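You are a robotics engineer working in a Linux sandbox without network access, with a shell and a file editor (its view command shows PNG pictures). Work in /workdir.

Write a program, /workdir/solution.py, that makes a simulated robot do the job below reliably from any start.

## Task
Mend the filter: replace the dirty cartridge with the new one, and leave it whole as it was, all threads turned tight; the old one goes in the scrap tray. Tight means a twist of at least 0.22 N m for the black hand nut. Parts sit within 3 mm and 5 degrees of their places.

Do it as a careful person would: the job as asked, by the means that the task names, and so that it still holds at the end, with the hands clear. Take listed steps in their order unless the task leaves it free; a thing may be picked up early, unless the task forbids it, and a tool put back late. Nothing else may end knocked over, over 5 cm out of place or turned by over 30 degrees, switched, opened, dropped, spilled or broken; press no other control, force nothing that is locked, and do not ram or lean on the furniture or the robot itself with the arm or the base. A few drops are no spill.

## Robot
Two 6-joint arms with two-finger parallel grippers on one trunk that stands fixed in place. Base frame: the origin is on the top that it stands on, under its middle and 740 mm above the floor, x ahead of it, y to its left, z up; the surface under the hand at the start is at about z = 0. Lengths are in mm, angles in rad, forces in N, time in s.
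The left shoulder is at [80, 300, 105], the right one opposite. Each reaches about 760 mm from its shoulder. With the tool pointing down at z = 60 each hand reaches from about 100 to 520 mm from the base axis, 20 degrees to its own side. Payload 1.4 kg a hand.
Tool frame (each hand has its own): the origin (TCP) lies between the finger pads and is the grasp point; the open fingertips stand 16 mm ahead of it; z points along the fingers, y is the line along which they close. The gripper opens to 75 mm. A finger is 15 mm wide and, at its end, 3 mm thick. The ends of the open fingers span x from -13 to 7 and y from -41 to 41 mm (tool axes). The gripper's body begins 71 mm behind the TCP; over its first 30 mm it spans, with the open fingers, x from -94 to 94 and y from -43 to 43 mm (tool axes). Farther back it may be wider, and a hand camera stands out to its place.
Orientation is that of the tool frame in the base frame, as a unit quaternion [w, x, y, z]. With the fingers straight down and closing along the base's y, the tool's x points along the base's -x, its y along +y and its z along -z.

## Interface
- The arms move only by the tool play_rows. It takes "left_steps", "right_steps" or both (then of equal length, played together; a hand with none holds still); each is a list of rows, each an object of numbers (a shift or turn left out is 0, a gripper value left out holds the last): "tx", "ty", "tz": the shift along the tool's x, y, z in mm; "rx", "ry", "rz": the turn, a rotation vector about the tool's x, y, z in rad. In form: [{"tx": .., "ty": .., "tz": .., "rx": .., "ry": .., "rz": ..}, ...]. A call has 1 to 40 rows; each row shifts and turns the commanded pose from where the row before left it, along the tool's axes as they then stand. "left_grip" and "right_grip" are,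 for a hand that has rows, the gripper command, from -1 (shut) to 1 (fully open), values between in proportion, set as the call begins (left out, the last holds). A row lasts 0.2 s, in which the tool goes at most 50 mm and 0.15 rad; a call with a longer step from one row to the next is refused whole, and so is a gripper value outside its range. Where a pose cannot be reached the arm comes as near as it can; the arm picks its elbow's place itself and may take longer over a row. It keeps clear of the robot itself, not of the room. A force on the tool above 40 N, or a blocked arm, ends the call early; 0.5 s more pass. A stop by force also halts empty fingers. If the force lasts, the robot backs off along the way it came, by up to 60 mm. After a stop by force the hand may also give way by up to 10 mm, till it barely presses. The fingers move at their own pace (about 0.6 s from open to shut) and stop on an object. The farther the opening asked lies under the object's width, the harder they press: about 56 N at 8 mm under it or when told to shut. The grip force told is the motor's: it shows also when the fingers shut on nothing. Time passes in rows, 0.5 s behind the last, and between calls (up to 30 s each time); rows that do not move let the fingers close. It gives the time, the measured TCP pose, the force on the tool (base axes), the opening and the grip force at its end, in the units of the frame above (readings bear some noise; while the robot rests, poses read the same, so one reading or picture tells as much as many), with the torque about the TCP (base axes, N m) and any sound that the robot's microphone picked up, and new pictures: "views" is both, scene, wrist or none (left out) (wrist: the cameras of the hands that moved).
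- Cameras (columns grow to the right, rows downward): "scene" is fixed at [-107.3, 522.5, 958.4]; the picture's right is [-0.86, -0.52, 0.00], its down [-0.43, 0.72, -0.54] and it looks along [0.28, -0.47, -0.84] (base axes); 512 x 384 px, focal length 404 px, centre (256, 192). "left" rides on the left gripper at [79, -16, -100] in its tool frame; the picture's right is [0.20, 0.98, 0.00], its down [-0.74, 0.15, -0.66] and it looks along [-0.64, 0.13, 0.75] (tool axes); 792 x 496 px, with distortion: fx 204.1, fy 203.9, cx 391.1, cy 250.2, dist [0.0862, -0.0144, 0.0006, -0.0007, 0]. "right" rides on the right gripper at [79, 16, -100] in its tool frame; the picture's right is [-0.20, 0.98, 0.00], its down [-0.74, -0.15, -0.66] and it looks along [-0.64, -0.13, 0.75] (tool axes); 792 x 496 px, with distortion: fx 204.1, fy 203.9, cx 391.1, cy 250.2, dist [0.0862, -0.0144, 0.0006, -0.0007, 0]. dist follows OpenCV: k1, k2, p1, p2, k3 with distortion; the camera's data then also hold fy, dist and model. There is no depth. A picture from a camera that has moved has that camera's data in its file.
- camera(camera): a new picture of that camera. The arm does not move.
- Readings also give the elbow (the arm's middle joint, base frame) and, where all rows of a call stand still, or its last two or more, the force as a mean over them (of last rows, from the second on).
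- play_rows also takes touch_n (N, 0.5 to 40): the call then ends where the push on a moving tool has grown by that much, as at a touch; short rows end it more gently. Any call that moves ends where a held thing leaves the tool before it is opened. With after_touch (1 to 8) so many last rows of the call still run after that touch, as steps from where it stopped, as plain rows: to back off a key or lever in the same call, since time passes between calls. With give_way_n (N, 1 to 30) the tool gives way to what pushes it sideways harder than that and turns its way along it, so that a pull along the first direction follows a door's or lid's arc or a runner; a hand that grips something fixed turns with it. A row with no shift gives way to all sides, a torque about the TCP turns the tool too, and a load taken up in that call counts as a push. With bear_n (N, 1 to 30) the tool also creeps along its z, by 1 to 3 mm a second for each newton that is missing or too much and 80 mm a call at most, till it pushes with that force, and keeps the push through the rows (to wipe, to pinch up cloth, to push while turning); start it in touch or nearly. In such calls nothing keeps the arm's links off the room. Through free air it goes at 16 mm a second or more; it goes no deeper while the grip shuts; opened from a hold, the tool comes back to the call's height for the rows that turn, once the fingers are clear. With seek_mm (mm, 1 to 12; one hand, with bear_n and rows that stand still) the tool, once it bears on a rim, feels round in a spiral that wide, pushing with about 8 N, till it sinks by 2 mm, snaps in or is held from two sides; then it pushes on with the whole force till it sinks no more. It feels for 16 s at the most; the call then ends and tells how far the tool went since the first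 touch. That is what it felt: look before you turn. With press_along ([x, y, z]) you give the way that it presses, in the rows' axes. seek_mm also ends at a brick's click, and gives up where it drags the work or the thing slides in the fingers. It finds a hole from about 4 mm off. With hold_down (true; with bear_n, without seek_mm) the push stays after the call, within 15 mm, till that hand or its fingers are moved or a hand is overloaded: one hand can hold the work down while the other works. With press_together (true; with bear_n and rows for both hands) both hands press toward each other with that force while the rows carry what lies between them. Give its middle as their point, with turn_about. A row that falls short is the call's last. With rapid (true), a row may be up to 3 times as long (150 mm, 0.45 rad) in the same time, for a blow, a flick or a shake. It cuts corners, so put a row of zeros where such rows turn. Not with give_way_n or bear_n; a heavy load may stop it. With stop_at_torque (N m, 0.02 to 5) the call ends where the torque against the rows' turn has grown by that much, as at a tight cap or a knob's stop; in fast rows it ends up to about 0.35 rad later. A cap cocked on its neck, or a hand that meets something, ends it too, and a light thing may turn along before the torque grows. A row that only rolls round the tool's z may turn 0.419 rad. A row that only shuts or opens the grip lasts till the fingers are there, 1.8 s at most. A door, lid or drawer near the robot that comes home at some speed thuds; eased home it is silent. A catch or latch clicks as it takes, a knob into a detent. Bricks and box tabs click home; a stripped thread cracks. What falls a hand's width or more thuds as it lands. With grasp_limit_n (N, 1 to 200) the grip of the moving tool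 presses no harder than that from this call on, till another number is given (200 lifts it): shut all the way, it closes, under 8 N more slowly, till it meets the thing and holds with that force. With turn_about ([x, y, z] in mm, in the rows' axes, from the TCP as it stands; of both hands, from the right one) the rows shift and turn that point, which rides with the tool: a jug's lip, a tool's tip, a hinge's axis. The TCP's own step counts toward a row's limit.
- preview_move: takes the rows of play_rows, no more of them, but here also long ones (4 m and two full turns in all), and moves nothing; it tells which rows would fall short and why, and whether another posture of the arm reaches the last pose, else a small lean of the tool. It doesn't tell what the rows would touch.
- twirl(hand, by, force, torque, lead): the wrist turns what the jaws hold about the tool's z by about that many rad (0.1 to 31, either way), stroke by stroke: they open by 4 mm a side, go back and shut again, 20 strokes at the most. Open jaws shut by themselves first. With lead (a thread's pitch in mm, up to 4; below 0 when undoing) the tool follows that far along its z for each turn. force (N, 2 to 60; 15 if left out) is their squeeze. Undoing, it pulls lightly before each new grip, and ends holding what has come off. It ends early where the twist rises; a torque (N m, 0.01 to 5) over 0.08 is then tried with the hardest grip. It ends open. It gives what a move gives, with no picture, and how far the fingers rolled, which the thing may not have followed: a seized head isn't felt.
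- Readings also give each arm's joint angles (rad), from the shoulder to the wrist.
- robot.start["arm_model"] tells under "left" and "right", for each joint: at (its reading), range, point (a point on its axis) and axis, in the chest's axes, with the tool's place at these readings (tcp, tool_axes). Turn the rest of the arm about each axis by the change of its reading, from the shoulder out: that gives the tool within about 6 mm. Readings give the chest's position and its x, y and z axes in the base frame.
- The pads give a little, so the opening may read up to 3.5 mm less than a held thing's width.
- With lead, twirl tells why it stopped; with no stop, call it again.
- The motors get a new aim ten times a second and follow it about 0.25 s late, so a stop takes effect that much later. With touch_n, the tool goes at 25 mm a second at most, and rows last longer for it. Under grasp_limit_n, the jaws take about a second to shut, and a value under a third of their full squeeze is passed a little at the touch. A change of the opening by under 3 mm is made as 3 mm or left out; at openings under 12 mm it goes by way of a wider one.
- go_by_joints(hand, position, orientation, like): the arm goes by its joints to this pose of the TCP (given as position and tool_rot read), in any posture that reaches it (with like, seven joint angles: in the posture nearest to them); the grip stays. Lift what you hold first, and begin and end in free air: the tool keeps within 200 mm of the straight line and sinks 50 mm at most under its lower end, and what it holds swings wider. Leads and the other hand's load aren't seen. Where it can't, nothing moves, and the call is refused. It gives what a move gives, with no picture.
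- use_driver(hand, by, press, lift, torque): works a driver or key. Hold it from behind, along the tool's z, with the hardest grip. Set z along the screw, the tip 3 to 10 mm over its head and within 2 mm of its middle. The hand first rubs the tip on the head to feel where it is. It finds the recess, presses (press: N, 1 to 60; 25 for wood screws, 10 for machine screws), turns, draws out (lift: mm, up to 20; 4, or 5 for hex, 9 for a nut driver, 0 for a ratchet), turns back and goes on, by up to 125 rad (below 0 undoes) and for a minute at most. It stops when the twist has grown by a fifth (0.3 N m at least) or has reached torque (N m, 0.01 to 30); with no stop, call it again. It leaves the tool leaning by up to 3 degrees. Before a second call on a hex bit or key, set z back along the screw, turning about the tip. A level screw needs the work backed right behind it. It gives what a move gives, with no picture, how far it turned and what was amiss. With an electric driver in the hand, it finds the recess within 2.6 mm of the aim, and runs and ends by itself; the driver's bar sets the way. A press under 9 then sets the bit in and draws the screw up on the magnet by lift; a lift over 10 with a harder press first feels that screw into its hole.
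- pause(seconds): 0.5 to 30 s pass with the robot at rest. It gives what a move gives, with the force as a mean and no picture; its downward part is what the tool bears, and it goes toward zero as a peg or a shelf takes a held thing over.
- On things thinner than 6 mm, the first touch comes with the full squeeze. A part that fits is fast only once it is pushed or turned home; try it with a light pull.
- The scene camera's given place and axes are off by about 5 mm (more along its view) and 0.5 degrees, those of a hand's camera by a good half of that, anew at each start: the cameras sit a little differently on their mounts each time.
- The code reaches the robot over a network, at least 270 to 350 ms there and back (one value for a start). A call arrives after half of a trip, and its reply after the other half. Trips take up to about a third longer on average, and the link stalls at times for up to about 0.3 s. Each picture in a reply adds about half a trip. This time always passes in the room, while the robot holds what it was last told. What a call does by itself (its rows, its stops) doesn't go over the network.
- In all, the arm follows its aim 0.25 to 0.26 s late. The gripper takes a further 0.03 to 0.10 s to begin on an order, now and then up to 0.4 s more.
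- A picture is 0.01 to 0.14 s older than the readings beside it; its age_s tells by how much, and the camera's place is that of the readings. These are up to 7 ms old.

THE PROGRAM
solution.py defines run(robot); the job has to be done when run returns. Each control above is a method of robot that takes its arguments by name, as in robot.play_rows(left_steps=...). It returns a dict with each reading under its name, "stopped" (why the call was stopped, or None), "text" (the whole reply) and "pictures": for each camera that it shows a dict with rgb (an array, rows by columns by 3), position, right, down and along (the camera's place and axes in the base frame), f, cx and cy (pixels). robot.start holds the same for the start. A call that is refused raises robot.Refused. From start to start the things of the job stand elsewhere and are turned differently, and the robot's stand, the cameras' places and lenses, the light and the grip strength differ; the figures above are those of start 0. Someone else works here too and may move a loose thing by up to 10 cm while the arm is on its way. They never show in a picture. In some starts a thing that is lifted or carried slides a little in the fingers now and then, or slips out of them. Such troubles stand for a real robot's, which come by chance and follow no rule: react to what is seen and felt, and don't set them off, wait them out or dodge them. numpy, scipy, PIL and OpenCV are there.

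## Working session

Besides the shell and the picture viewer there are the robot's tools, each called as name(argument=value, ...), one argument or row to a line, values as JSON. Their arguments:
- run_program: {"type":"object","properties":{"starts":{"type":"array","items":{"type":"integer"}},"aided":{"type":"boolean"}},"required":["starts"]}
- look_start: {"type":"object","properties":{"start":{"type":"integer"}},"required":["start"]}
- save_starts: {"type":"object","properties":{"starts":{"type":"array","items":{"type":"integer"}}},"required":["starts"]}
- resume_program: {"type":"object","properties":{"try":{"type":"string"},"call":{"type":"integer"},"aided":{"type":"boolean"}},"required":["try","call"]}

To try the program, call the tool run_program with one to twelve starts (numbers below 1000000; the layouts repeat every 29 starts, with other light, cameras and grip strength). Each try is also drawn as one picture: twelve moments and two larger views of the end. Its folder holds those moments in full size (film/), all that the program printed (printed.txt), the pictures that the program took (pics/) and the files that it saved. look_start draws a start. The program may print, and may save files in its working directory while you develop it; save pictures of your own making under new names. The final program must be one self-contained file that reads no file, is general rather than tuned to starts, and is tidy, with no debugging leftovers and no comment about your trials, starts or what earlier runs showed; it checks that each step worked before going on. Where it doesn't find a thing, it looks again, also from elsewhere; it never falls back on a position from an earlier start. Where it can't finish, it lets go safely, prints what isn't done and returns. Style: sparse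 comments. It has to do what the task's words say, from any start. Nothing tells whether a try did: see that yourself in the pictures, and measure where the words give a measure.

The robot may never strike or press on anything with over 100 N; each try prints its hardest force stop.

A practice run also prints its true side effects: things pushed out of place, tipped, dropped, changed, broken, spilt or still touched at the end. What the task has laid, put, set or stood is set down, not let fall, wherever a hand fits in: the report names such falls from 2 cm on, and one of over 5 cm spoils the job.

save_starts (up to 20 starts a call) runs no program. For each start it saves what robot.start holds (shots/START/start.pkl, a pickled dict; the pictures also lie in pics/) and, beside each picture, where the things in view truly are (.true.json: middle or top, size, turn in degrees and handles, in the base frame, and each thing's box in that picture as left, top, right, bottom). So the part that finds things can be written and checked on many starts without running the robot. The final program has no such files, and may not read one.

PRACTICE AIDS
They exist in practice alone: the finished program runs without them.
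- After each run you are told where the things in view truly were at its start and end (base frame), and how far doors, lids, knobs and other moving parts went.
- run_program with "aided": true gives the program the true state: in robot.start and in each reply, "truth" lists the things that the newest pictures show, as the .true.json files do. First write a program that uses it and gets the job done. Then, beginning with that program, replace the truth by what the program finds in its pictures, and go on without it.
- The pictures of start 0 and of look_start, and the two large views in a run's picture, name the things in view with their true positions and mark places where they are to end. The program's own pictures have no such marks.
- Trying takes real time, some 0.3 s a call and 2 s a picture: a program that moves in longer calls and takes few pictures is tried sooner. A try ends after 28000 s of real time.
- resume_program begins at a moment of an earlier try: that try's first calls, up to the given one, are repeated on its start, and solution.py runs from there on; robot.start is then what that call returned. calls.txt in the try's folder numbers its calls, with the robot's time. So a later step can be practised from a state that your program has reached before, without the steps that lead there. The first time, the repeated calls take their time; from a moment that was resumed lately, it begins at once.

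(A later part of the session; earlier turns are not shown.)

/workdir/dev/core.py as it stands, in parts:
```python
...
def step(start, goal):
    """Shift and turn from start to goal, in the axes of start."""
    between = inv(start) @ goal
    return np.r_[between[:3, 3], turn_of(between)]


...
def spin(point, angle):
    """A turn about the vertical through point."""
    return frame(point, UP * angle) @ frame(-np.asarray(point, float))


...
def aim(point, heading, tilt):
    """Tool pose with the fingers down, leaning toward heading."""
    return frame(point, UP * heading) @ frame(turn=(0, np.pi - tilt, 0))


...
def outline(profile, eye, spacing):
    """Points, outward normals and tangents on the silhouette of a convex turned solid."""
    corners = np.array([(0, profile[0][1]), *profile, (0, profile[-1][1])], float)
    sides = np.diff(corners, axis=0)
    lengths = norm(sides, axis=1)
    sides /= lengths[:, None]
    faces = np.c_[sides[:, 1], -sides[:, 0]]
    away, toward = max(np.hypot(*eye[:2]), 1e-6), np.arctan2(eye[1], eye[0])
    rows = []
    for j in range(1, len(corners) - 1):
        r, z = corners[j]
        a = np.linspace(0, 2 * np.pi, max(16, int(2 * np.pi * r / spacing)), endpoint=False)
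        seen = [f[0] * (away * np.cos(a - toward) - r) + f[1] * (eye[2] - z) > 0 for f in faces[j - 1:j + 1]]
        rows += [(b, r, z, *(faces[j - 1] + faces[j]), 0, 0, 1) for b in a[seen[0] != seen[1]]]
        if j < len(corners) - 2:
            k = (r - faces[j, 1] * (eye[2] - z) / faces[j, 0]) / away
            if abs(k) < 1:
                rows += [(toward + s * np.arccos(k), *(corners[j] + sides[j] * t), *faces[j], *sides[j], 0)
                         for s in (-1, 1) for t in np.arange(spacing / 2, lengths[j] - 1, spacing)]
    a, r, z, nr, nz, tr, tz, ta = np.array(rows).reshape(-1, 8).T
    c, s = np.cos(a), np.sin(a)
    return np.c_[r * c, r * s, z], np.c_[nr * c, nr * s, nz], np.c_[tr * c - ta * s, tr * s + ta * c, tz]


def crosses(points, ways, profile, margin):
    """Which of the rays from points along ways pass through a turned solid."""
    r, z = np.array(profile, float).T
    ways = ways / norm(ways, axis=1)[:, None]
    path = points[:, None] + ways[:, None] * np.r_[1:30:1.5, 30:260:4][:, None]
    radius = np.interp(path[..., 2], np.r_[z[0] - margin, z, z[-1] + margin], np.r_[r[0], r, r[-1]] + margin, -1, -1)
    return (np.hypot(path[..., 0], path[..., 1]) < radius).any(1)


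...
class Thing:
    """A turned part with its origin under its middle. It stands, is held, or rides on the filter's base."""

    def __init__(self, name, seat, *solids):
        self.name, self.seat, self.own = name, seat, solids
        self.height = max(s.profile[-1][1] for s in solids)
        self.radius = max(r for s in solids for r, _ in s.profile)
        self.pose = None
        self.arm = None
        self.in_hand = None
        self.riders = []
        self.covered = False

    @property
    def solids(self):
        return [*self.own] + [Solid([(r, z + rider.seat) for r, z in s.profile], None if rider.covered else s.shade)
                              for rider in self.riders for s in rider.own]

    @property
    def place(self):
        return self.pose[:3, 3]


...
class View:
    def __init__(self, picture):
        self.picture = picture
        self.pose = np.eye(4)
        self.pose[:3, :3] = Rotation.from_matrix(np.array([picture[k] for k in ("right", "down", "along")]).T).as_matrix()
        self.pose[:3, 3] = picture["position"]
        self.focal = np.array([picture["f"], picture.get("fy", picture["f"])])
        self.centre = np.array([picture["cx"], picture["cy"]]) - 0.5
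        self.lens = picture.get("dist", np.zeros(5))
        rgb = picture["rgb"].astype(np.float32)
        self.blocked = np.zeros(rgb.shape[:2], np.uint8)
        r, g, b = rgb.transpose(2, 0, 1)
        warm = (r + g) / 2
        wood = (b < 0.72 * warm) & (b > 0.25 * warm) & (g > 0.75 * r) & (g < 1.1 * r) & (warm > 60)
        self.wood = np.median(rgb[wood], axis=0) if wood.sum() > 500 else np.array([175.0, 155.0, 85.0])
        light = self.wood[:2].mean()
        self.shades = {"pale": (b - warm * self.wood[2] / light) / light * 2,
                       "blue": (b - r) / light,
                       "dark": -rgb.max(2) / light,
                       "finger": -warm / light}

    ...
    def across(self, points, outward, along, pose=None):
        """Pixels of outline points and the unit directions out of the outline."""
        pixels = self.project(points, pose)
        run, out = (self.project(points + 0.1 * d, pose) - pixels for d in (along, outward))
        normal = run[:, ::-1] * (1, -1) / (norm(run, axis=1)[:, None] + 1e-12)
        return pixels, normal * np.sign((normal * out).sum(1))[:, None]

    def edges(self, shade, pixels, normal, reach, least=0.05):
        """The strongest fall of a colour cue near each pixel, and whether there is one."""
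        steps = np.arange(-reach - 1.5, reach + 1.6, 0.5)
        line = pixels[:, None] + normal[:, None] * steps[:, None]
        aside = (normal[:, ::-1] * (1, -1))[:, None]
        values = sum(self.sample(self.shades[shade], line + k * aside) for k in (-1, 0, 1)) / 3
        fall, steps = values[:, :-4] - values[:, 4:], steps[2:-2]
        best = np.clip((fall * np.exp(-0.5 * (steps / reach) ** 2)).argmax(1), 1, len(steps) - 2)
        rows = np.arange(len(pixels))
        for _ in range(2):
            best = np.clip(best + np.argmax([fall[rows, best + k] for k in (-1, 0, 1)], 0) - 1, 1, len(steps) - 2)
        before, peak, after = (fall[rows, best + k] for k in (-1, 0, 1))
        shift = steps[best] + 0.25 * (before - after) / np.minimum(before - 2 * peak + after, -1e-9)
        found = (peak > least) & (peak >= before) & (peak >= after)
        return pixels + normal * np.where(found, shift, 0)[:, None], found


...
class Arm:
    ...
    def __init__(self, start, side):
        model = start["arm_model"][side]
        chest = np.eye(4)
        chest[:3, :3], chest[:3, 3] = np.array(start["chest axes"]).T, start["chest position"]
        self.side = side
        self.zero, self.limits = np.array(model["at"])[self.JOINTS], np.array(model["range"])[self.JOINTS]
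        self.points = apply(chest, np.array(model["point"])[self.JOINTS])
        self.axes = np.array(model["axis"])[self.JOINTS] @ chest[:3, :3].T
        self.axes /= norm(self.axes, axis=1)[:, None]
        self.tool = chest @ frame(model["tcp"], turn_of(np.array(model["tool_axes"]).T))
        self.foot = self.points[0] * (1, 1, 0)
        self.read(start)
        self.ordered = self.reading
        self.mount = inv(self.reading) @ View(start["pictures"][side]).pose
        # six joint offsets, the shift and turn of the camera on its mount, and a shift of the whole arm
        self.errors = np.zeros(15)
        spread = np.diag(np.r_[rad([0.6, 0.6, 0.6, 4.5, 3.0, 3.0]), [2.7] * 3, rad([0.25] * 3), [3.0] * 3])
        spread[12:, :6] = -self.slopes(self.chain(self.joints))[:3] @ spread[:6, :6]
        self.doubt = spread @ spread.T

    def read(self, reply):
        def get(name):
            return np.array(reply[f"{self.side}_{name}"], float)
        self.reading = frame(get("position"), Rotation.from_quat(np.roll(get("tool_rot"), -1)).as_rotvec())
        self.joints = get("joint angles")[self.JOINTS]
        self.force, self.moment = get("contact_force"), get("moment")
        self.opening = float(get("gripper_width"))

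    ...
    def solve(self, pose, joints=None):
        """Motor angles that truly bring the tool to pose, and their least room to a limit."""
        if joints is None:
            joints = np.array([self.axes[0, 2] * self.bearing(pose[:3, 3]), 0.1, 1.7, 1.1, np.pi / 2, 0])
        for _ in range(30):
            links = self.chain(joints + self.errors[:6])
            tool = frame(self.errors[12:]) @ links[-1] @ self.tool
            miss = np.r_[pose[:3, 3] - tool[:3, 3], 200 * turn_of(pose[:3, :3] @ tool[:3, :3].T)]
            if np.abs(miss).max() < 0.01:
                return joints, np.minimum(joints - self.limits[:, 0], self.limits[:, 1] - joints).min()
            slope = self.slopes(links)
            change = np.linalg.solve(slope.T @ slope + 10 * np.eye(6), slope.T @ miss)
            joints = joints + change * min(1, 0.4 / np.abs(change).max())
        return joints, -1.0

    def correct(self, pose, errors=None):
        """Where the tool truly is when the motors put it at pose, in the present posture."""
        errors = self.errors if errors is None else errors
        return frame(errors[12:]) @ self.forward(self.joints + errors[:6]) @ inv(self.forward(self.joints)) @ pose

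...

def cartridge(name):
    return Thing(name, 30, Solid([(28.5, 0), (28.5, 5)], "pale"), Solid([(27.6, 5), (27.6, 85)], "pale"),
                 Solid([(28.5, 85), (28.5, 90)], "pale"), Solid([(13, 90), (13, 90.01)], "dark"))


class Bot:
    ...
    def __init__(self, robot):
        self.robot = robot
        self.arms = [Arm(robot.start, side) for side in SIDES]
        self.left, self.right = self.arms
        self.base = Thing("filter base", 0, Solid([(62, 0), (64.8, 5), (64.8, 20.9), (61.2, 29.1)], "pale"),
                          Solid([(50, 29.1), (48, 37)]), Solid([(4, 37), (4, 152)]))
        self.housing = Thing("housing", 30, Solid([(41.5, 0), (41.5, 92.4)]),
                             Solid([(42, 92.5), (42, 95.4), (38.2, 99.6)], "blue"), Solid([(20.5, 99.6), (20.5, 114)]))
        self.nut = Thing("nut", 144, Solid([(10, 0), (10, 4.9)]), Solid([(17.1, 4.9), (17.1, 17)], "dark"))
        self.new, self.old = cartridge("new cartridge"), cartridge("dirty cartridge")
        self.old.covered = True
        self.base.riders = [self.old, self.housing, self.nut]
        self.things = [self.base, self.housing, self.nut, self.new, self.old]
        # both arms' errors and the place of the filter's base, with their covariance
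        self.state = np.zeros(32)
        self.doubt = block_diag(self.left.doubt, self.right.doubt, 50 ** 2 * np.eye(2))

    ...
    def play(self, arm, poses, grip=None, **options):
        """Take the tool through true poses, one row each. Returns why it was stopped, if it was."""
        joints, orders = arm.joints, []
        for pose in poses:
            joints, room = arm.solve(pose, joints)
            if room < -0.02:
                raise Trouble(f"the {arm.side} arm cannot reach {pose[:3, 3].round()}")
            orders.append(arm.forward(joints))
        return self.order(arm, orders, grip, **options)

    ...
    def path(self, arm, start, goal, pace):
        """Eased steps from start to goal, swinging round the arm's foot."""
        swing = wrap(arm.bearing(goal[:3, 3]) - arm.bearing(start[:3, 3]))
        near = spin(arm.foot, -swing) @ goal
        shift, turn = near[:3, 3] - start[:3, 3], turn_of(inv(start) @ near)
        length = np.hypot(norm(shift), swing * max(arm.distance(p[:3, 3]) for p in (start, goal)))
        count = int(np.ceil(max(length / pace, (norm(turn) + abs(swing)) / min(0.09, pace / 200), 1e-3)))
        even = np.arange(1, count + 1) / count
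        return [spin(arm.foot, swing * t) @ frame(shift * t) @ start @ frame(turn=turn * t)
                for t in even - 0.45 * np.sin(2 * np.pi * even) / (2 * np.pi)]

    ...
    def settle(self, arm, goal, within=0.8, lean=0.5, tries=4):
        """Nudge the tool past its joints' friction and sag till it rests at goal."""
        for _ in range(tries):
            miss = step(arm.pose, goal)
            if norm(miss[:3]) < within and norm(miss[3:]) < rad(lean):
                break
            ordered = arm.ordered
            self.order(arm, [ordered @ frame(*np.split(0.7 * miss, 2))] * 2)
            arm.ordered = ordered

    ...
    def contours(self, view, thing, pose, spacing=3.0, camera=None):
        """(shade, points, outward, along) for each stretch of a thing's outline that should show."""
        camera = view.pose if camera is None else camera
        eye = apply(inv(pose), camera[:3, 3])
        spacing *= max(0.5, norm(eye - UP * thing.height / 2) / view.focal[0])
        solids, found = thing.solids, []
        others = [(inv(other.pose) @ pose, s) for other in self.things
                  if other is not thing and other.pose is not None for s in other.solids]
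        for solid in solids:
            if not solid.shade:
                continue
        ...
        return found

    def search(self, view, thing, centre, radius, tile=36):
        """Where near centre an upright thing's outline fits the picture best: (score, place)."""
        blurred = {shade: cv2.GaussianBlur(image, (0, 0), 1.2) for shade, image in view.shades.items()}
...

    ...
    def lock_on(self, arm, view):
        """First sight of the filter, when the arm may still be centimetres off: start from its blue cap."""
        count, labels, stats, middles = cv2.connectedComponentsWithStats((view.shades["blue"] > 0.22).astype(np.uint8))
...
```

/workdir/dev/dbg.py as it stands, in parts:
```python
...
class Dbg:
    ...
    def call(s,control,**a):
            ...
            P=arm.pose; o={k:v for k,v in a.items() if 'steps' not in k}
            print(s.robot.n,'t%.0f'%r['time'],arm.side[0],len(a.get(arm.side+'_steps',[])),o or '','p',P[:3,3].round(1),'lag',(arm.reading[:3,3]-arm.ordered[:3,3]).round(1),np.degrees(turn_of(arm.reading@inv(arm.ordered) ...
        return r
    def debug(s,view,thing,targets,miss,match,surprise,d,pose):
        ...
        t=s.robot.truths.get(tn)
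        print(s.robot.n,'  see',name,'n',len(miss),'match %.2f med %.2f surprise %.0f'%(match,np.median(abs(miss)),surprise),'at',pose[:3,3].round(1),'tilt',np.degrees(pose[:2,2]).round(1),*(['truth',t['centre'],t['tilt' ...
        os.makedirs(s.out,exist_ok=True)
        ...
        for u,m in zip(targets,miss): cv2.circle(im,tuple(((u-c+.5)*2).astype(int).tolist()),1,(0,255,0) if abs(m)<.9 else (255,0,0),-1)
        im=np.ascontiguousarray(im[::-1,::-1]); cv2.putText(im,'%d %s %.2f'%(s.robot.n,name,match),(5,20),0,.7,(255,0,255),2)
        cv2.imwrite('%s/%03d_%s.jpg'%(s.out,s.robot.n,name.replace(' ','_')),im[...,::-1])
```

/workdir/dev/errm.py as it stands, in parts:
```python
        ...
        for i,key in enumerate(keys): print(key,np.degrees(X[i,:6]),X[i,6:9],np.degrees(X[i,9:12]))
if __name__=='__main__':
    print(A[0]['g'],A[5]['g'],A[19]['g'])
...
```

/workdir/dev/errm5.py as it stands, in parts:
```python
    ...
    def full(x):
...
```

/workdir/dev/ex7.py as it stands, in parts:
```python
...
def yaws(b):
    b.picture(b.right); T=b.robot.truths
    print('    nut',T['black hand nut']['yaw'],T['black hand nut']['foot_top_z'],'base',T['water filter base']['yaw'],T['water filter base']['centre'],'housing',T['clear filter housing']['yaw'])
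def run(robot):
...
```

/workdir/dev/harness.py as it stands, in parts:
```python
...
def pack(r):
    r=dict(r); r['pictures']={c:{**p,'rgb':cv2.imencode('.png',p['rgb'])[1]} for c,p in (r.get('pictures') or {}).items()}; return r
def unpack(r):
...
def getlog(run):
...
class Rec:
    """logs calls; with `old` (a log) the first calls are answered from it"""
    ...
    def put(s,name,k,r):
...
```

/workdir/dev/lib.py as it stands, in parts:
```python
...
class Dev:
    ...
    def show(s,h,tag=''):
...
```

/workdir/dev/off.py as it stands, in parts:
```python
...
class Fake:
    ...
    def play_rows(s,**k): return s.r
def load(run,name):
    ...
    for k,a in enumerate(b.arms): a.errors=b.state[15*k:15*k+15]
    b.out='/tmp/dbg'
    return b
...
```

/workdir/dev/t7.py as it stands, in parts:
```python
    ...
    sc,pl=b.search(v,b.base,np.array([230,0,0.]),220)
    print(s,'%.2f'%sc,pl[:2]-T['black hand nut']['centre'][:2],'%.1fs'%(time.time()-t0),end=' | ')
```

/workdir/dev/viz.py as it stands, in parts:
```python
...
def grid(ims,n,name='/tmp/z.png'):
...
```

```bash
cd /workdir; ls runs runs/013*; tail -75 runs/013*/printed.txt | cut -c1-220
```

```text
runs:
003_start0
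004_start0
004_start10
004_start17
004_start5
005_start0
006_start0
007_start0
008_start0
009_start0
010_start0
011_start0
012_start0
013_start0

runs/013_start0:
calls.txt
ck_seated.pkl
film
film.png
log.pk
pics
printed.txt
solution.py
473 t1078 r 20 {'stop_at_torque': 0.15} p [193.5 -87.7 165.4] lag [ 0.1 -0.8  0.6] [0.1 0.1 0.8] F [ 0.2 -1.6 -0.9] M [-0.32  0.09  0.05] w 35.1 21.8 
    nut 149.0 [144.0, 161.0] base -84.0 [210.0, -48.0, 76.0] housing -82.0
475 t1081 r 2 {'right_grip': 0.22666666666666657} p [194.3 -86.9 166.3] lag [ 0.9 -0.1  1.5] [0.1 0.1 0.8] F [-0.4 -1.2 -1.6] M [0.04 0.   0.02] w 46.0 0.1 
476 t1086 r 20  p [200.6 -90.5 165. ] lag [0.9 0.1 0.2] [-0.  -0.1 -0.5] F [-2.  -1.9 -3. ] M [ 0.05 -0.02 -0.06] w 46.0 0.1 
477 t1088 r 2 {'right_grip': -1.0} p [200.1 -90.8 165. ] lag [ 0.4 -0.1  0.2] [-0.1 -0.  -0.2] F [-2.4 -1.1  0.2] M [-0.01 -0.08 -0.06] w 34.7 21.7 
478 t1096 r 20 {'stop_at_torque': 0.15} p [193.6 -87.9 165.1] lag [ 0.2 -1.   0.7] [0.1 0.2 1. ] F [ 0.7 -1.8 -0.8] M [-0.33 -0.02  0.09] w 34.7 21.2 
    nut 37.0 [144.0, 161.0] base -84.0 [210.0, -48.0, 76.0] housing -82.0
480 t1098 r 2 {'right_grip': 0.22666666666666657} p [194.4 -87.  165.1] lag [ 1.1 -0.2  0.7] [0.2 0.3 0.4] F [ 0.8 -1.2  0.4] M [-0.01 -0.02  0.03] w 46.0 0.1 
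481 t1103 r 20  p [201.7 -90.9 165. ] lag [ 2.2 -0.4  0.6] [ 0.   0.  -0.5] F [1.2 1.3 1.8] M [-0.02 -0.01 -0.09] w 46.0 0.1 
482 t1104 r 2  p [200.2 -91.2 164.7] lag [ 2.  -0.8  0.7] [ 0.   0.1 -0.3] F [0.8 0.9 0.5] M [ 0.03 -0.02  0.03] w 46.0 0.1 
483 t1106 r 2 {'right_grip': -1.0} p [199.8 -91.5 164.6] lag [ 0.2 -0.8  0.2] [-0.  -0.   0.3] F [ 0.  -0.4 -0.6] M [ 0.    0.07 -0.03] w 34.3 20.4 
484 t1108 r 20 {'stop_at_torque': 0.15} p [198.9 -91.9 164.7] lag [ 7.1 -5.4  1. ] [-4.5 -7.3 99.8] F [-2.1 -2.4  0.4] M [ 0.12 -0.29 -0.11] w 34.3 20.9 stopped in row 4 (right hand): the torque grew by the amount asked;
    nut 23.0 [144.0, 161.0] base -84.0 [210.0, -48.0, 76.0] housing -82.0
CHECKPOINT seated after call 485
0.7673165599256997
486 t1111 r 2 {'right_grip': 0.22666666666666657} p [199.2 -92.1 164.7] lag [ 0.6 -1.   0.3] [-0.2 -0.2  0.1] F [-0.8 -0.4 -0.8] M [ 0.01 -0.05 -0.04] w 46.4 0.1 
487 t1116 r 20  p [198.9 -92.2 164.4] lag [ 1.  -1.1  0. ] [-0.3 -0.1  1.2] F [0.7 1.2 1.1] M [ 0.03 -0.02  0.04] w 46.4 0.0 
488 t1117 r 2  p [198.1 -91.4 164.9] lag [ 0.6 -1.   0.7] [-0.4 -0.3  1.1] F [0.9 0.  0. ] M [-0.07 -0.02  0.01] w 46.4 0.0 
489 t1118 r 2 {'grasp_limit_n': 40, 'right_grip': -1.0} p [198.2 -91.1 164.9] lag [ 0.2 -0.   0.6] [-0.1 -0.3  0.2] F [ 0.8 -0.6  1.7] M [0.02 0.03 0.11] w 34.7 37.2 
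490 t1120 r 3  p [198.3 -91.4 164.8] lag [ 0.5 -0.3  0.6] [ 0.1 -0.4  1.3] F [1.3 0.9 1.7] M [-0.06 -0.12  0.16] w 34.7 36.8 
    nut 21.0 [144.0, 161.0] base -84.0 [210.0, -48.0, 76.0] housing -82.0
492 t1123 r 3  p [198.5 -91.6 164.8] lag [ 0.9 -0.5  0.6] [-0.2 -0.3  1.9] F [1.1 1.2 2.1] M [-0.08 -0.24  0.18] w 34.7 36.5 
    nut 19.0 [144.0, 161.0] base -84.0 [210.0, -48.0, 76.0] housing -82.0
494 t1126 r 3  p [197.8 -91.2 164.5] lag [ 0.4 -0.1  0.3] [ 0.  -0.5  2. ] F [-0.1 -2.7  1.6] M [ 0.08 -0.12  0.34] w 34.7 36.7 
    nut 16.0 [144.0, 161.0] base -84.0 [210.0, -48.0, 76.0] housing -82.0
496 t1128 r 3  p [197.7 -91.4 164.8] lag [ 0.5 -0.3  0.6] [-0.3 -0.6  2.1] F [-0.1  1.   1.4] M [ 0.07 -0.28  0.34] w 34.7 36.9 
    nut 13.0 [144.0, 161.0] base -84.0 [210.0, -48.0, 76.0] housing -82.0
498 t1131 r 3  p [197.4 -91.2 164.9] lag [ 0.4 -0.1  0.6] [-0.3 -0.5  2.7] F [1.4 0.  0.1] M [0.1  0.11 0.39] w 34.7 36.9 
    nut 11.0 [144.0, 161.0] base -84.0 [210.0, -48.0, 76.0] housing -82.0
500 t1134 r 3  p [197.1 -91.1 164.9] lag [ 0.3 -0.1  0.6] [-0.4 -0.7  2.8] F [ 0.6 -1.2 -1. ] M [0.04 0.07 0.43] w 34.7 36.5 
    nut 8.0 [144.0, 161.0] base -84.0 [210.0, -48.0, 76.0] housing -82.0
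502 t1136 r 3  p [197.2 -91.3 164.8] lag [ 0.6 -0.3  0.5] [-0.4 -0.8  3. ] F [ 0.8 -3.6  0. ] M [ 0.1  -0.09  0.49] w 34.7 36.6 
    nut 6.0 [144.0, 161.0] base -84.0 [210.0, -48.0, 76.0] housing -82.0
504 t1139 r 3  p [197.  -91.4 164.8] lag [ 0.7 -0.5  0.6] [-0.3 -0.7  3.2] F [ 2.8 -0.7  2.9] M [0.07 0.23 0.57] w 34.7 37.1 
    nut 3.0 [144.0, 161.0] base -84.0 [210.0, -48.0, 76.0] housing -82.0
506 t1142 r 3  p [196.8 -91.2 164.7] lag [ 0.7 -0.4  0.5] [-0.4 -0.7  3.6] F [2.5 0.1 2.4] M [0.12 0.18 0.59] w 34.7 36.8 
    nut 1.0 [144.0, 161.0] base -85.0 [211.0, -48.0, 76.0] housing -82.0
508 t1144 r 3  p [196.9 -91.1 164.7] lag [ 1.  -0.4  0.4] [-0.6 -0.9  3.6] F [2.3 0.  3. ] M [0.1  0.17 0.63] w 34.7 37.0 
    nut -1.0 [144.0, 161.0] base -85.0 [211.0, -48.0, 76.0] housing -83.0
510 t1147 r 3  p [196.8 -91.5 164.7] lag [ 1.1 -0.9  0.4] [-0.6 -0.8  3.8] F [ 2.  -0.3  0.8] M [0.03 0.15 0.66] w 34.7 37.7 
    nut -2.0 [144.0, 161.0] base -85.0 [211.0, -48.0, 76.0] housing -83.0
512 t1150 r 3  p [196.2 -91.4 164.7] lag [ 0.7 -0.8  0.5] [-0.4 -0.9  3.4] F [1.5 0.4 0.4] M [-0.07 -0.08  0.52] w 34.7 33.8 
    nut -2.0 [144.0, 161.0] base -85.0 [211.0, -48.0, 76.0] housing -83.0
514 t1152 r 3  p [196.6 -90.5 165. ] lag [ 1.2 -0.1  0.8] [-0.2 -0.8  2.9] F [1.6 1.3 0.6] M [-0.11 -0.11  0.48] w 34.7 33.5 
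    nut -3.0 [144.0, 161.0] base -85.0 [211.0, -48.0, 76.0] housing -83.0
516 t1155 r 3  p [196.4 -90.1 165.1] lag [1.2 0.1 1. ] [-0.1 -1.   2.8] F [3.4 1.3 1.5] M [-0.09 -0.07  0.42] w 34.7 33.8 
    nut -3.0 [144.0, 161.0] base -85.0 [211.0, -48.0, 76.0] housing -83.0
518 t1158 r 3  p [196.6 -89.3 165.1] lag [1.5 0.8 0.9] [-0.1 -0.7  2.1] F [2.3 1.1 1.9] M [-0.04  0.04  0.37] w 34.7 32.8 
    nut -3.0 [144.0, 161.0] base -85.0 [211.0, -48.0, 76.0] housing -83.0
520 t1160 r 3  p [196.2 -88.9 164.9] lag [1.4 1.1 0.7] [-0.1 -0.8  2.2] F [ 2.1 -0.2  0.9] M [0.19 0.18 0.34] w 34.3 31.6 
    nut -4.0 [144.0, 161.0] base -85.0 [211.0, -48.0, 76.0] housing -83.0
522 t1163 r 3  p [196.7 -88.5 164.7] lag [2.  1.3 0.7] [ 0.2 -0.9  2. ] F [4.1 0.3 2.6] M [0.14 0.24 0.34] w 34.3 29.9 
    nut -4.0 [144.0, 161.0] base -85.0 [211.0, -48.0, 76.0] housing -83.0
524 t1166 r 3  p [196.6 -88.  165. ] lag [2.  1.7 1. ] [-0.1 -1.1  2.7] F [4.1 1.5 1. ] M [0.   0.17 0.43] w 33.9 29.4 
    nut -4.0 [144.0, 161.0] base -86.0 [211.0, -49.0, 76.0] housing -84.0
526 t1168 r 3  p [196.6 -88.1 165. ] lag [2.2 1.4 0.9] [-0.1 -1.2  3.6] F [2.9 0.7 1.2] M [0.17 0.07 0.59] w 33.9 29.2 
    nut -6.0 [144.0, 161.0] base -87.0 [211.0, -49.0, 76.0] housing -84.0
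528 t1172 r 3  p [197.2 -88.7 164.9] lag [3.  0.6 0.8] [-0.2 -1.   3.1] F [-0.3 -1.8 -0.7] M [ 0.04 -0.14  0.54] w 33.9 32.5 
    nut -8.0 [144.0, 161.0] base -88.0 [212.0, -49.0, 76.0] housing -86.0
530 t1174 r 3  p [196.6 -88.8 164.9] lag [2.4 0.4 0.8] [-0.3 -1.4  3.9] F [1.9 0.8 4. ] M [-0.15  0.03  0.59] w 33.9 32.6 
    nut -9.0 [144.0, 161.0] base -89.0 [212.0, -50.0, 76.0] housing -87.0
532 t1177 r 3  p [195.8 -88.4 164.9] lag [1.7 0.6 0.7] [-0.6 -1.   3.3] F [ 0.  -1.9 -0.4] M [-0.16 -0.09  0.53] w 33.9 33.0 
    nut -12.0 [144.0, 161.0] base -92.0 [213.0, -51.0, 76.0] housing -90.0
534 t1180 r 3  p [194.8 -89.  165. ] lag [ 0.8 -0.2  0.8] [-0.6 -0.9  3.5] F [1.  1.9 2.6] M [-0.29  0.08  0.58] w 33.9 33.7 
    nut -15.0 [144.0, 161.0] base -94.0 [213.0, -52.0, 76.0] housing -91.0
536 t1182 r 3  p [195.  -89.1 164.9] lag [ 1.2 -0.5  0.7] [-0.7 -0.8  4.1] F [ 2.3 -1.7 -0.1] M [-0.06  0.    0.67] w 33.9 33.3 
    nut -17.0 [144.0, 161.0] base -95.0 [214.0, -52.0, 76.0] housing -93.0
538 t1185 r 3  p [193.6 -88.9 164.6] lag [-0.2 -0.4  0.4] [-0.8 -0.7  4. ] F [2.1 1.  4.4] M [-0.26  0.14  0.67] w 33.9 33.8 
    nut -19.0 [144.0, 161.0] base -97.0 [214.0, -53.0, 76.0] housing -95.0
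540 t1188 r 3  p [194.2 -89.4 164.6] lag [ 0.4 -1.1  0.4] [-0.7 -1.   4.5] F [1.8 0.7 4.4] M [-0.42  0.04  0.66] w 33.9 34.2 
    nut -21.0 [144.0, 161.0] base -98.0 [215.0, -54.0, 76.0] housing -96.0
542 t1190 r 3  p [194.1 -89.1 164.6] lag [ 0.5 -1.1  0.4] [-0.7 -0.8  4.3] F [1.4 1.6 3.8] M [-0.25 -0.04  0.71] w 33.9 34.1 
    nut -24.0 [144.0, 161.0] base -101.0 [216.0, -54.0, 76.0] housing -98.0
544 t1193 r 2 {'right_grip': 0.22666666666666657} p [193.2 -86.8 164.4] lag [-0.4  1.2  0.3] [ 0.4 -0.3  0.4] F [0.8 1.2 0.7] M [0.03 0.02 0.07] w 46.0 0.1 
    nut -24.0 [144.0, 161.0] base -101.0 [216.0, -54.0, 76.0] housing -98.0
```

```bash
cd /workdir; python - <<'E'
import cv2,glob,numpy as np
ims=[cv2.resize(cv2.imread(glob.glob(f'shots/{s}/pics/*scene.png')[0]),(256,192)) for s in range(30)]
cv2.imwrite('/tmp/z.png',np.vstack([np.hstack(ims[i*6:i*6+6]) for i in range(5)]))
E
```

```text
(no output)
```

View /tmp/z.png

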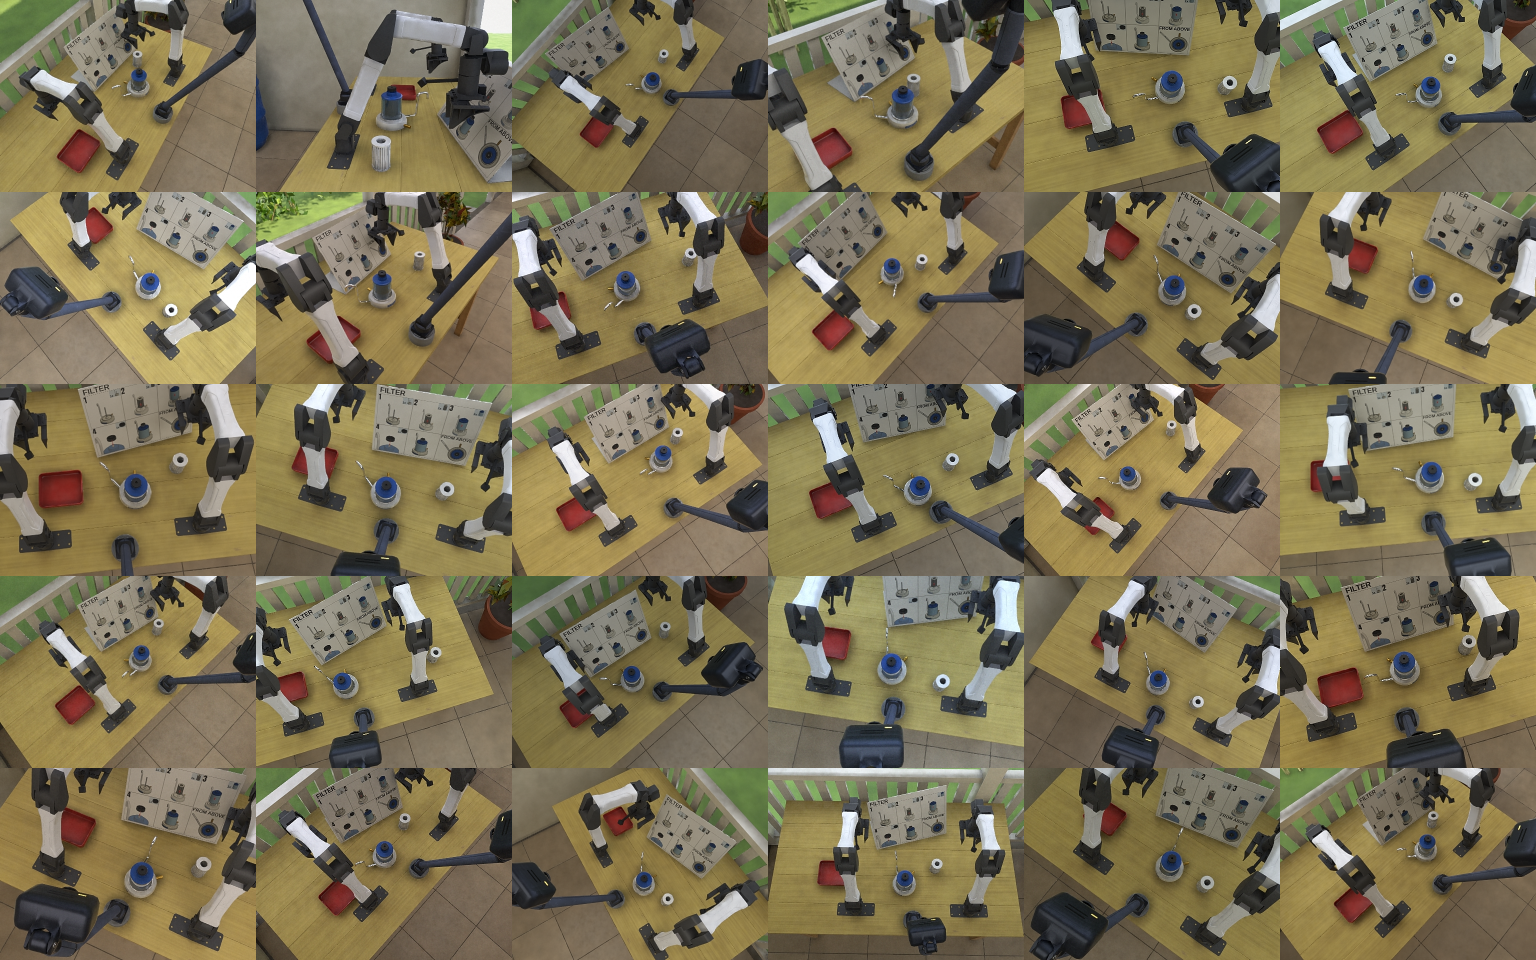

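```bash
cd /workdir/dev; cat > sol.py <<'E'
"""Mend the water filter: nut and housing off, dirty cartridge to the tray, new one on, housing and nut back."""
from collections import namedtuple

import cv2
import numpy as np
from scipy.linalg import block_diag
from scipy.ndimage import gaussian_filter1d, map_coordinates
from scipy.spatial.transform import Rotation

UP = np.array([0.0, 0.0, 1.0])
FLAT = np.array([1.0, 1.0, 0.0])
inv = np.linalg.inv
norm = np.linalg.norm
rad = np.radians


class Trouble(Exception):
    """A step did not work."""


# ---------------------------------------------------------------- geometry

def frame(shift=(0, 0, 0), turn=(0, 0, 0)):
    pose = np.eye(4)
    pose[:3, :3] = cv2.Rodrigues(np.array(turn, float))[0]
    pose[:3, 3] = shift
    return pose


def turn_of(pose):
    return Rotation.from_matrix(pose[:3, :3]).as_rotvec()


def step(start, goal):
    """Shift and turn from start to goal, in the axes of start."""
    between = inv(start) @ goal
    return np.r_[between[:3, 3], turn_of(between)]


def apply(pose, points):
    return np.asarray(points, float) @ pose[:3, :3].T + pose[:3, 3]


def spin(point, angle):
    """A turn about the vertical through point."""
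    return frame(point, UP * angle) @ frame(-np.asarray(point, float))


def raised(pose, height):
    return frame(UP * height) @ pose


def aim(point, heading, tilt):
    """Tool pose with the fingers down, leaning toward heading."""
    return frame(point, UP * heading) @ frame(turn=(0, np.pi - tilt, 0))


def heading_of(pose):
    return np.arctan2(-pose[1, 0], -pose[0, 0])


def polar(radius, angle, height=0):
    return np.stack(np.broadcast_arrays(radius * np.cos(angle), radius * np.sin(angle), height), -1)


def wrap(angle):
    return (angle + np.pi) % (2 * np.pi) - np.pi


def outline(profile, eye, spacing):
    """Points, outward normals and tangents on the silhouette of a convex turned solid."""
    corners = np.array([(0, profile[0][1]), *profile, (0, profile[-1][1])], float)
    sides = np.diff(corners, axis=0)
    lengths = norm(sides, axis=1)
    sides /= lengths[:, None]
    faces = np.c_[sides[:, 1], -sides[:, 0]]
    away, toward = max(np.hypot(*eye[:2]), 1e-6), np.arctan2(eye[1], eye[0])
    rows = []
    for j in range(1, len(corners) - 1):
        r, z = corners[j]
        a = np.linspace(0, 2 * np.pi, max(16, int(2 * np.pi * r / spacing)), endpoint=False)
        seen = [f[0] * (away * np.cos(a - toward) - r) + f[1] * (eye[2] - z) > 0 for f in faces[j - 1:j + 1]]
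        rows += [(b, r, z, *(faces[j - 1] + faces[j]), 0, 0, 1) for b in a[seen[0] != seen[1]]]
        if j < len(corners) - 2:
            k = (r - faces[j, 1] * (eye[2] - z) / faces[j, 0]) / away
            if abs(k) < 1:
                rows += [(toward + s * np.arccos(k), *(corners[j] + sides[j] * t), *faces[j], *sides[j], 0)
                         for s in (-1, 1) for t in np.arange(spacing / 2, lengths[j] - 1, spacing)]
    a, r, z, nr, nz, tr, tz, ta = np.array(rows).reshape(-1, 8).T
    return polar(r, a, z), polar(nr, a, nz), polar(tr, a, tz) + polar(ta, a + np.pi / 2)


def crosses(points, ways, profile, margin):
    """Which of the rays from points along ways pass through a turned solid."""
    r, z = np.array(profile, float).T
    ways = ways / norm(ways, axis=1)[:, None]
    path = points[:, None] + ways[:, None] * np.r_[1:30:1.5, 30:260:4][:, None]
    radius = np.interp(path[..., 2], np.r_[z[0] - margin, z, z[-1] + margin], np.r_[r[0], r, r[-1]] + margin, -1, -1)
    return (np.hypot(path[..., 0], path[..., 1]) < radius).any(1)


def clearance(pose, posts):
    """The least gap between the hand at pose and upright cylinders (x, y, radius, top)."""
    balls = apply(pose, HAND[:, :3])[:, None]
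    aside = norm(balls[..., :2] - posts[:, :2], axis=-1) - posts[:, 2]
    over = balls[..., 2] - posts[:, 3]
    gap = np.where((aside > 0) & (over > 0), np.hypot(aside, over), np.maximum(aside, over))
    return (gap - HAND[:, 3:]).min()


# ---------------------------------------------------------------- the hand and the parts

OPEN = 75.0
# the rim of an open finger in the tool frame, and balls (x, y, z, radius) that enclose the hand
FINGER = np.array([(-40, 37.5, -34), (-6.3, 37.2, 13.1), (6, 37.3, 14), (7.5, 39.4, 12.8), (8.2, 43.7, -14.8), (8.6, 54, -40)])
FINGER_ROOT = np.array([(-55, 37.5, -72), (-55, 66, -72), (10, 66, -72), (10, 37.5, -72)])
HAND = np.array([(x, s * y, z, r) for s in (-1, 1)
                 for x, y, z, r in ((79, 16, -105, 24), (-43, 20, -95, 45), (-18, 45, -50, 25), (-2, 38, 2, 11))])
# the top of the spout's pipe as (radius, degrees before its mouth, height)
SPOUT = np.array([(72, 13.5, 20), (80, 10.5, 20), (88, 8, 20), (96, 6, 20), (104, 4, 21),
                  (119, 2.5, 117), (127, 2, 124), (137, 1, 127), (147, 0.5, 126), (156, 0, 121)])
ROD_TOP = 152.0
CARRY = 168.0
PITCH = 1.25
TWIST = 0.34
# how far a fit may shift (mm) and lean (rad) a thing
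FIXED = (0.5, 0.5, 0.5, 0.003, 0.003)
LOOSE = (15, 15, 1.5, 0.004, 0.004)
ON_ROD = (1, 1, 4, 0.01, 0.01)
HELD = (3, 3, 3, 0.06, 0.06)
SLID = (8, 8, 8, 0.2, 0.2)

# a convex piece of a part as a (radius, height) profile; shade is the colour cue that marks its outline
Solid = namedtuple("Solid", "profile shade", defaults=[None])
# height of the tool over a part's foot, the part's width there, the squeeze and the tool's possible leans
Grip = namedtuple("Grip", "level width force tilts")


def finger(points, sign, opening):
    return (points - (0, (OPEN - opening) / 2, 0)) * (1, sign, 1)


class Thing:
    """A turned part with its origin under its middle. It stands, is held, or rides on the filter's base."""

    def __init__(self, name, seat, grip, *solids):
        self.name, self.seat, self.grip, self.own = name, seat, grip, solids
        self.height = max(s.profile[-1][1] for s in solids)
        self.radius = max(r for s in solids for r, _ in s.profile)
        self.pose = self.arm = self.in_hand = None
        self.floor = 0.0
        self.riders = []

    @property
    def solids(self):
        housed = max(self.riders, key=lambda rider: rider.radius, default=None)
        return [*self.own] + [Solid([(r, z + rider.seat) for r, z in s.profile],
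                                    s.shade if rider is housed or rider.seat > housed.seat else None)
                              for rider in self.riders for s in rider.own]

    @property
    def place(self):
        return self.pose[:3, 3]

    def stand(self, place):
        self.pose, self.floor, self.arm = frame(place), place[2], None

    def grasp(self, place, heading, tilt):
        """The tool's pose for taking the thing where it stands."""
        return aim(place + polar(-8 * np.tan(tilt), heading, self.grip.level), heading, tilt)

    def carried(self, place, heading):
        """The tool's pose that holds the thing upright at place, as it now lies in the fingers."""
        pose = frame(place) @ inv(self.in_hand)
        return spin(place, heading - heading_of(pose)) @ pose


def cartridge(name, shade, *more):
    return Thing(name, 30, Grip(72, 55, 25, (20, 25, 30, 35)), Solid([(28.5, 0), (28.5, 5)], shade),
                 Solid([(27.6, 5), (27.6, 85)], shade), Solid([(28.5, 85), (28.5, 90)], shade), *more)


# ---------------------------------------------------------------- pictures

class View:
    def __init__(self, picture):
        self.picture = picture  # dbg
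        axes = np.array([picture[k] for k in ("right", "down", "along")]).T
        self.pose = frame(picture["position"], turn_of(axes))
        self.focal = np.array([picture["f"], picture.get("fy", picture["f"])])
        self.centre = np.array([picture["cx"], picture["cy"]]) - 0.5
        self.lens = picture.get("dist", np.zeros(5))
        rgb = picture["rgb"].astype(np.float32)
        self.blocked = np.zeros(rgb.shape[:2], np.uint8)
        r, g, b = rgb.transpose(2, 0, 1)
        warm = (r + g) / 2
        self.wood = (b < 0.75 * warm) & (b > 0.25 * warm) & (g > 0.72 * r) & (g < 1.1 * r) & (warm > 45)
        self.red = (r > 1.9 * g) & (r > 1.6 * b) & (r > 40)
        table = np.median(rgb[self.wood], axis=0) if self.wood.sum() > 500 else np.array([175.0, 155.0, 85.0])
        light = table[:2].mean()
        self.shades = {"pale": (b - warm * table[2] / light) / light * 2,
                       "blue": (b - r) / light,
                       "dark": -rgb.max(2) / light,
                       "finger": -warm / light}

    def project(self, points, pose=None):
        local = apply(inv(self.pose if pose is None else pose), points)
        depth = np.maximum(local[..., 2], 0.35 * norm(local, axis=-1))
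        x, y = local[..., 0] / depth, local[..., 1] / depth
        k1, k2, p1, p2 = self.lens[:4]
        rr = np.minimum(x * x + y * y, 4.5)
        gain = 1 + k1 * rr + k2 * rr * rr
        pixels = np.stack([x * gain + 2 * p1 * x * y + p2 * (rr + 2 * x * x),
                           y * gain + p1 * (rr + 2 * y * y) + 2 * p2 * x * y], -1) * self.focal + self.centre
        return np.where((depth > local[..., 2])[..., None], -99.0, pixels)

    def sample(self, image, pixels, order=1):
        return map_coordinates(image, [pixels[..., 1], pixels[..., 0]], order=order, mode="nearest")

    def shows(self, pixels):
        inside = ((pixels > 3) & (pixels < np.array(self.blocked.shape[::-1]) - 4)).all(-1)
        return inside & (self.sample(self.blocked, pixels, 0) == 0)

    def plan(self, mask, height=0):
        """A mask of the picture laid flat on the table's grid."""
        pixels = self.project(GRID + UP * height)
        return self.sample(mask, pixels, 0) & self.shows(pixels) & (norm(GRID - self.pose[:3, 3], axis=-1) < 750)

    def across(self, points, outward, along, pose=None):
        """Pixels of outline points and the unit directions out of the outline."""
        pixels = self.project(points, pose)
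        run, out = (self.project(points + 0.1 * d, pose) - pixels for d in (along, outward))
        normal = run[:, ::-1] * (1, -1) / (norm(run, axis=1)[:, None] + 1e-12)
        return pixels, normal * np.sign((normal * out).sum(1))[:, None]

    def edges(self, shade, pixels, normal, reach):
        """The strongest fall of a colour cue near each pixel, and whether there is one."""
        steps = np.arange(-reach - 1.5, reach + 1.6, 0.5)
        line = pixels[:, None] + normal[:, None] * steps[:, None]
        aside = (normal[:, ::-1] * (1, -1))[:, None]
        values = sum(self.sample(self.shades[shade], line + k * aside) for k in (-1, 0, 1)) / 3
        fall, steps = values[:, :-4] - values[:, 4:], steps[2:-2]
        best = np.clip((fall * np.exp(-0.5 * (steps / reach) ** 2)).argmax(1), 1, len(steps) - 2)
        rows = np.arange(len(pixels))
        for _ in range(2):
            best = np.clip(best + np.argmax([fall[rows, best + k] for k in (-1, 0, 1)], 0) - 1, 1, len(steps) - 2)
        before, peak, after = (fall[rows, best + k] for k in (-1, 0, 1))
        shift = steps[best] + 0.25 * (before - after) / np.minimum(before - 2 * peak + after, -1e-9)
        found = (peak > 0.05) & (peak >= before) & (peak >= after)
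        return pixels + normal * np.where(found, shift, 0)[:, None], found

    def spout_votes(self, base):
        """For each degree round the filter, how much the picture shows a gleaming pipe there."""
        angles = rad(np.arange(360)[:, None] + SPOUT[:, 1])
        lines = [self.project(base + polar(SPOUT[:, 0], angles + side / SPOUT[:, 0], SPOUT[:, 2])) for side in (-11, 0, 11)]
        one, middle, other = (self.sample(self.shades["pale"], line) for line in lines)
        seen = np.all([self.shows(line) for line in lines], 0)
        return (np.clip(middle - np.maximum(one, other) - 0.1, 0, 0.5) * seen).sum(1)


CELL = 5
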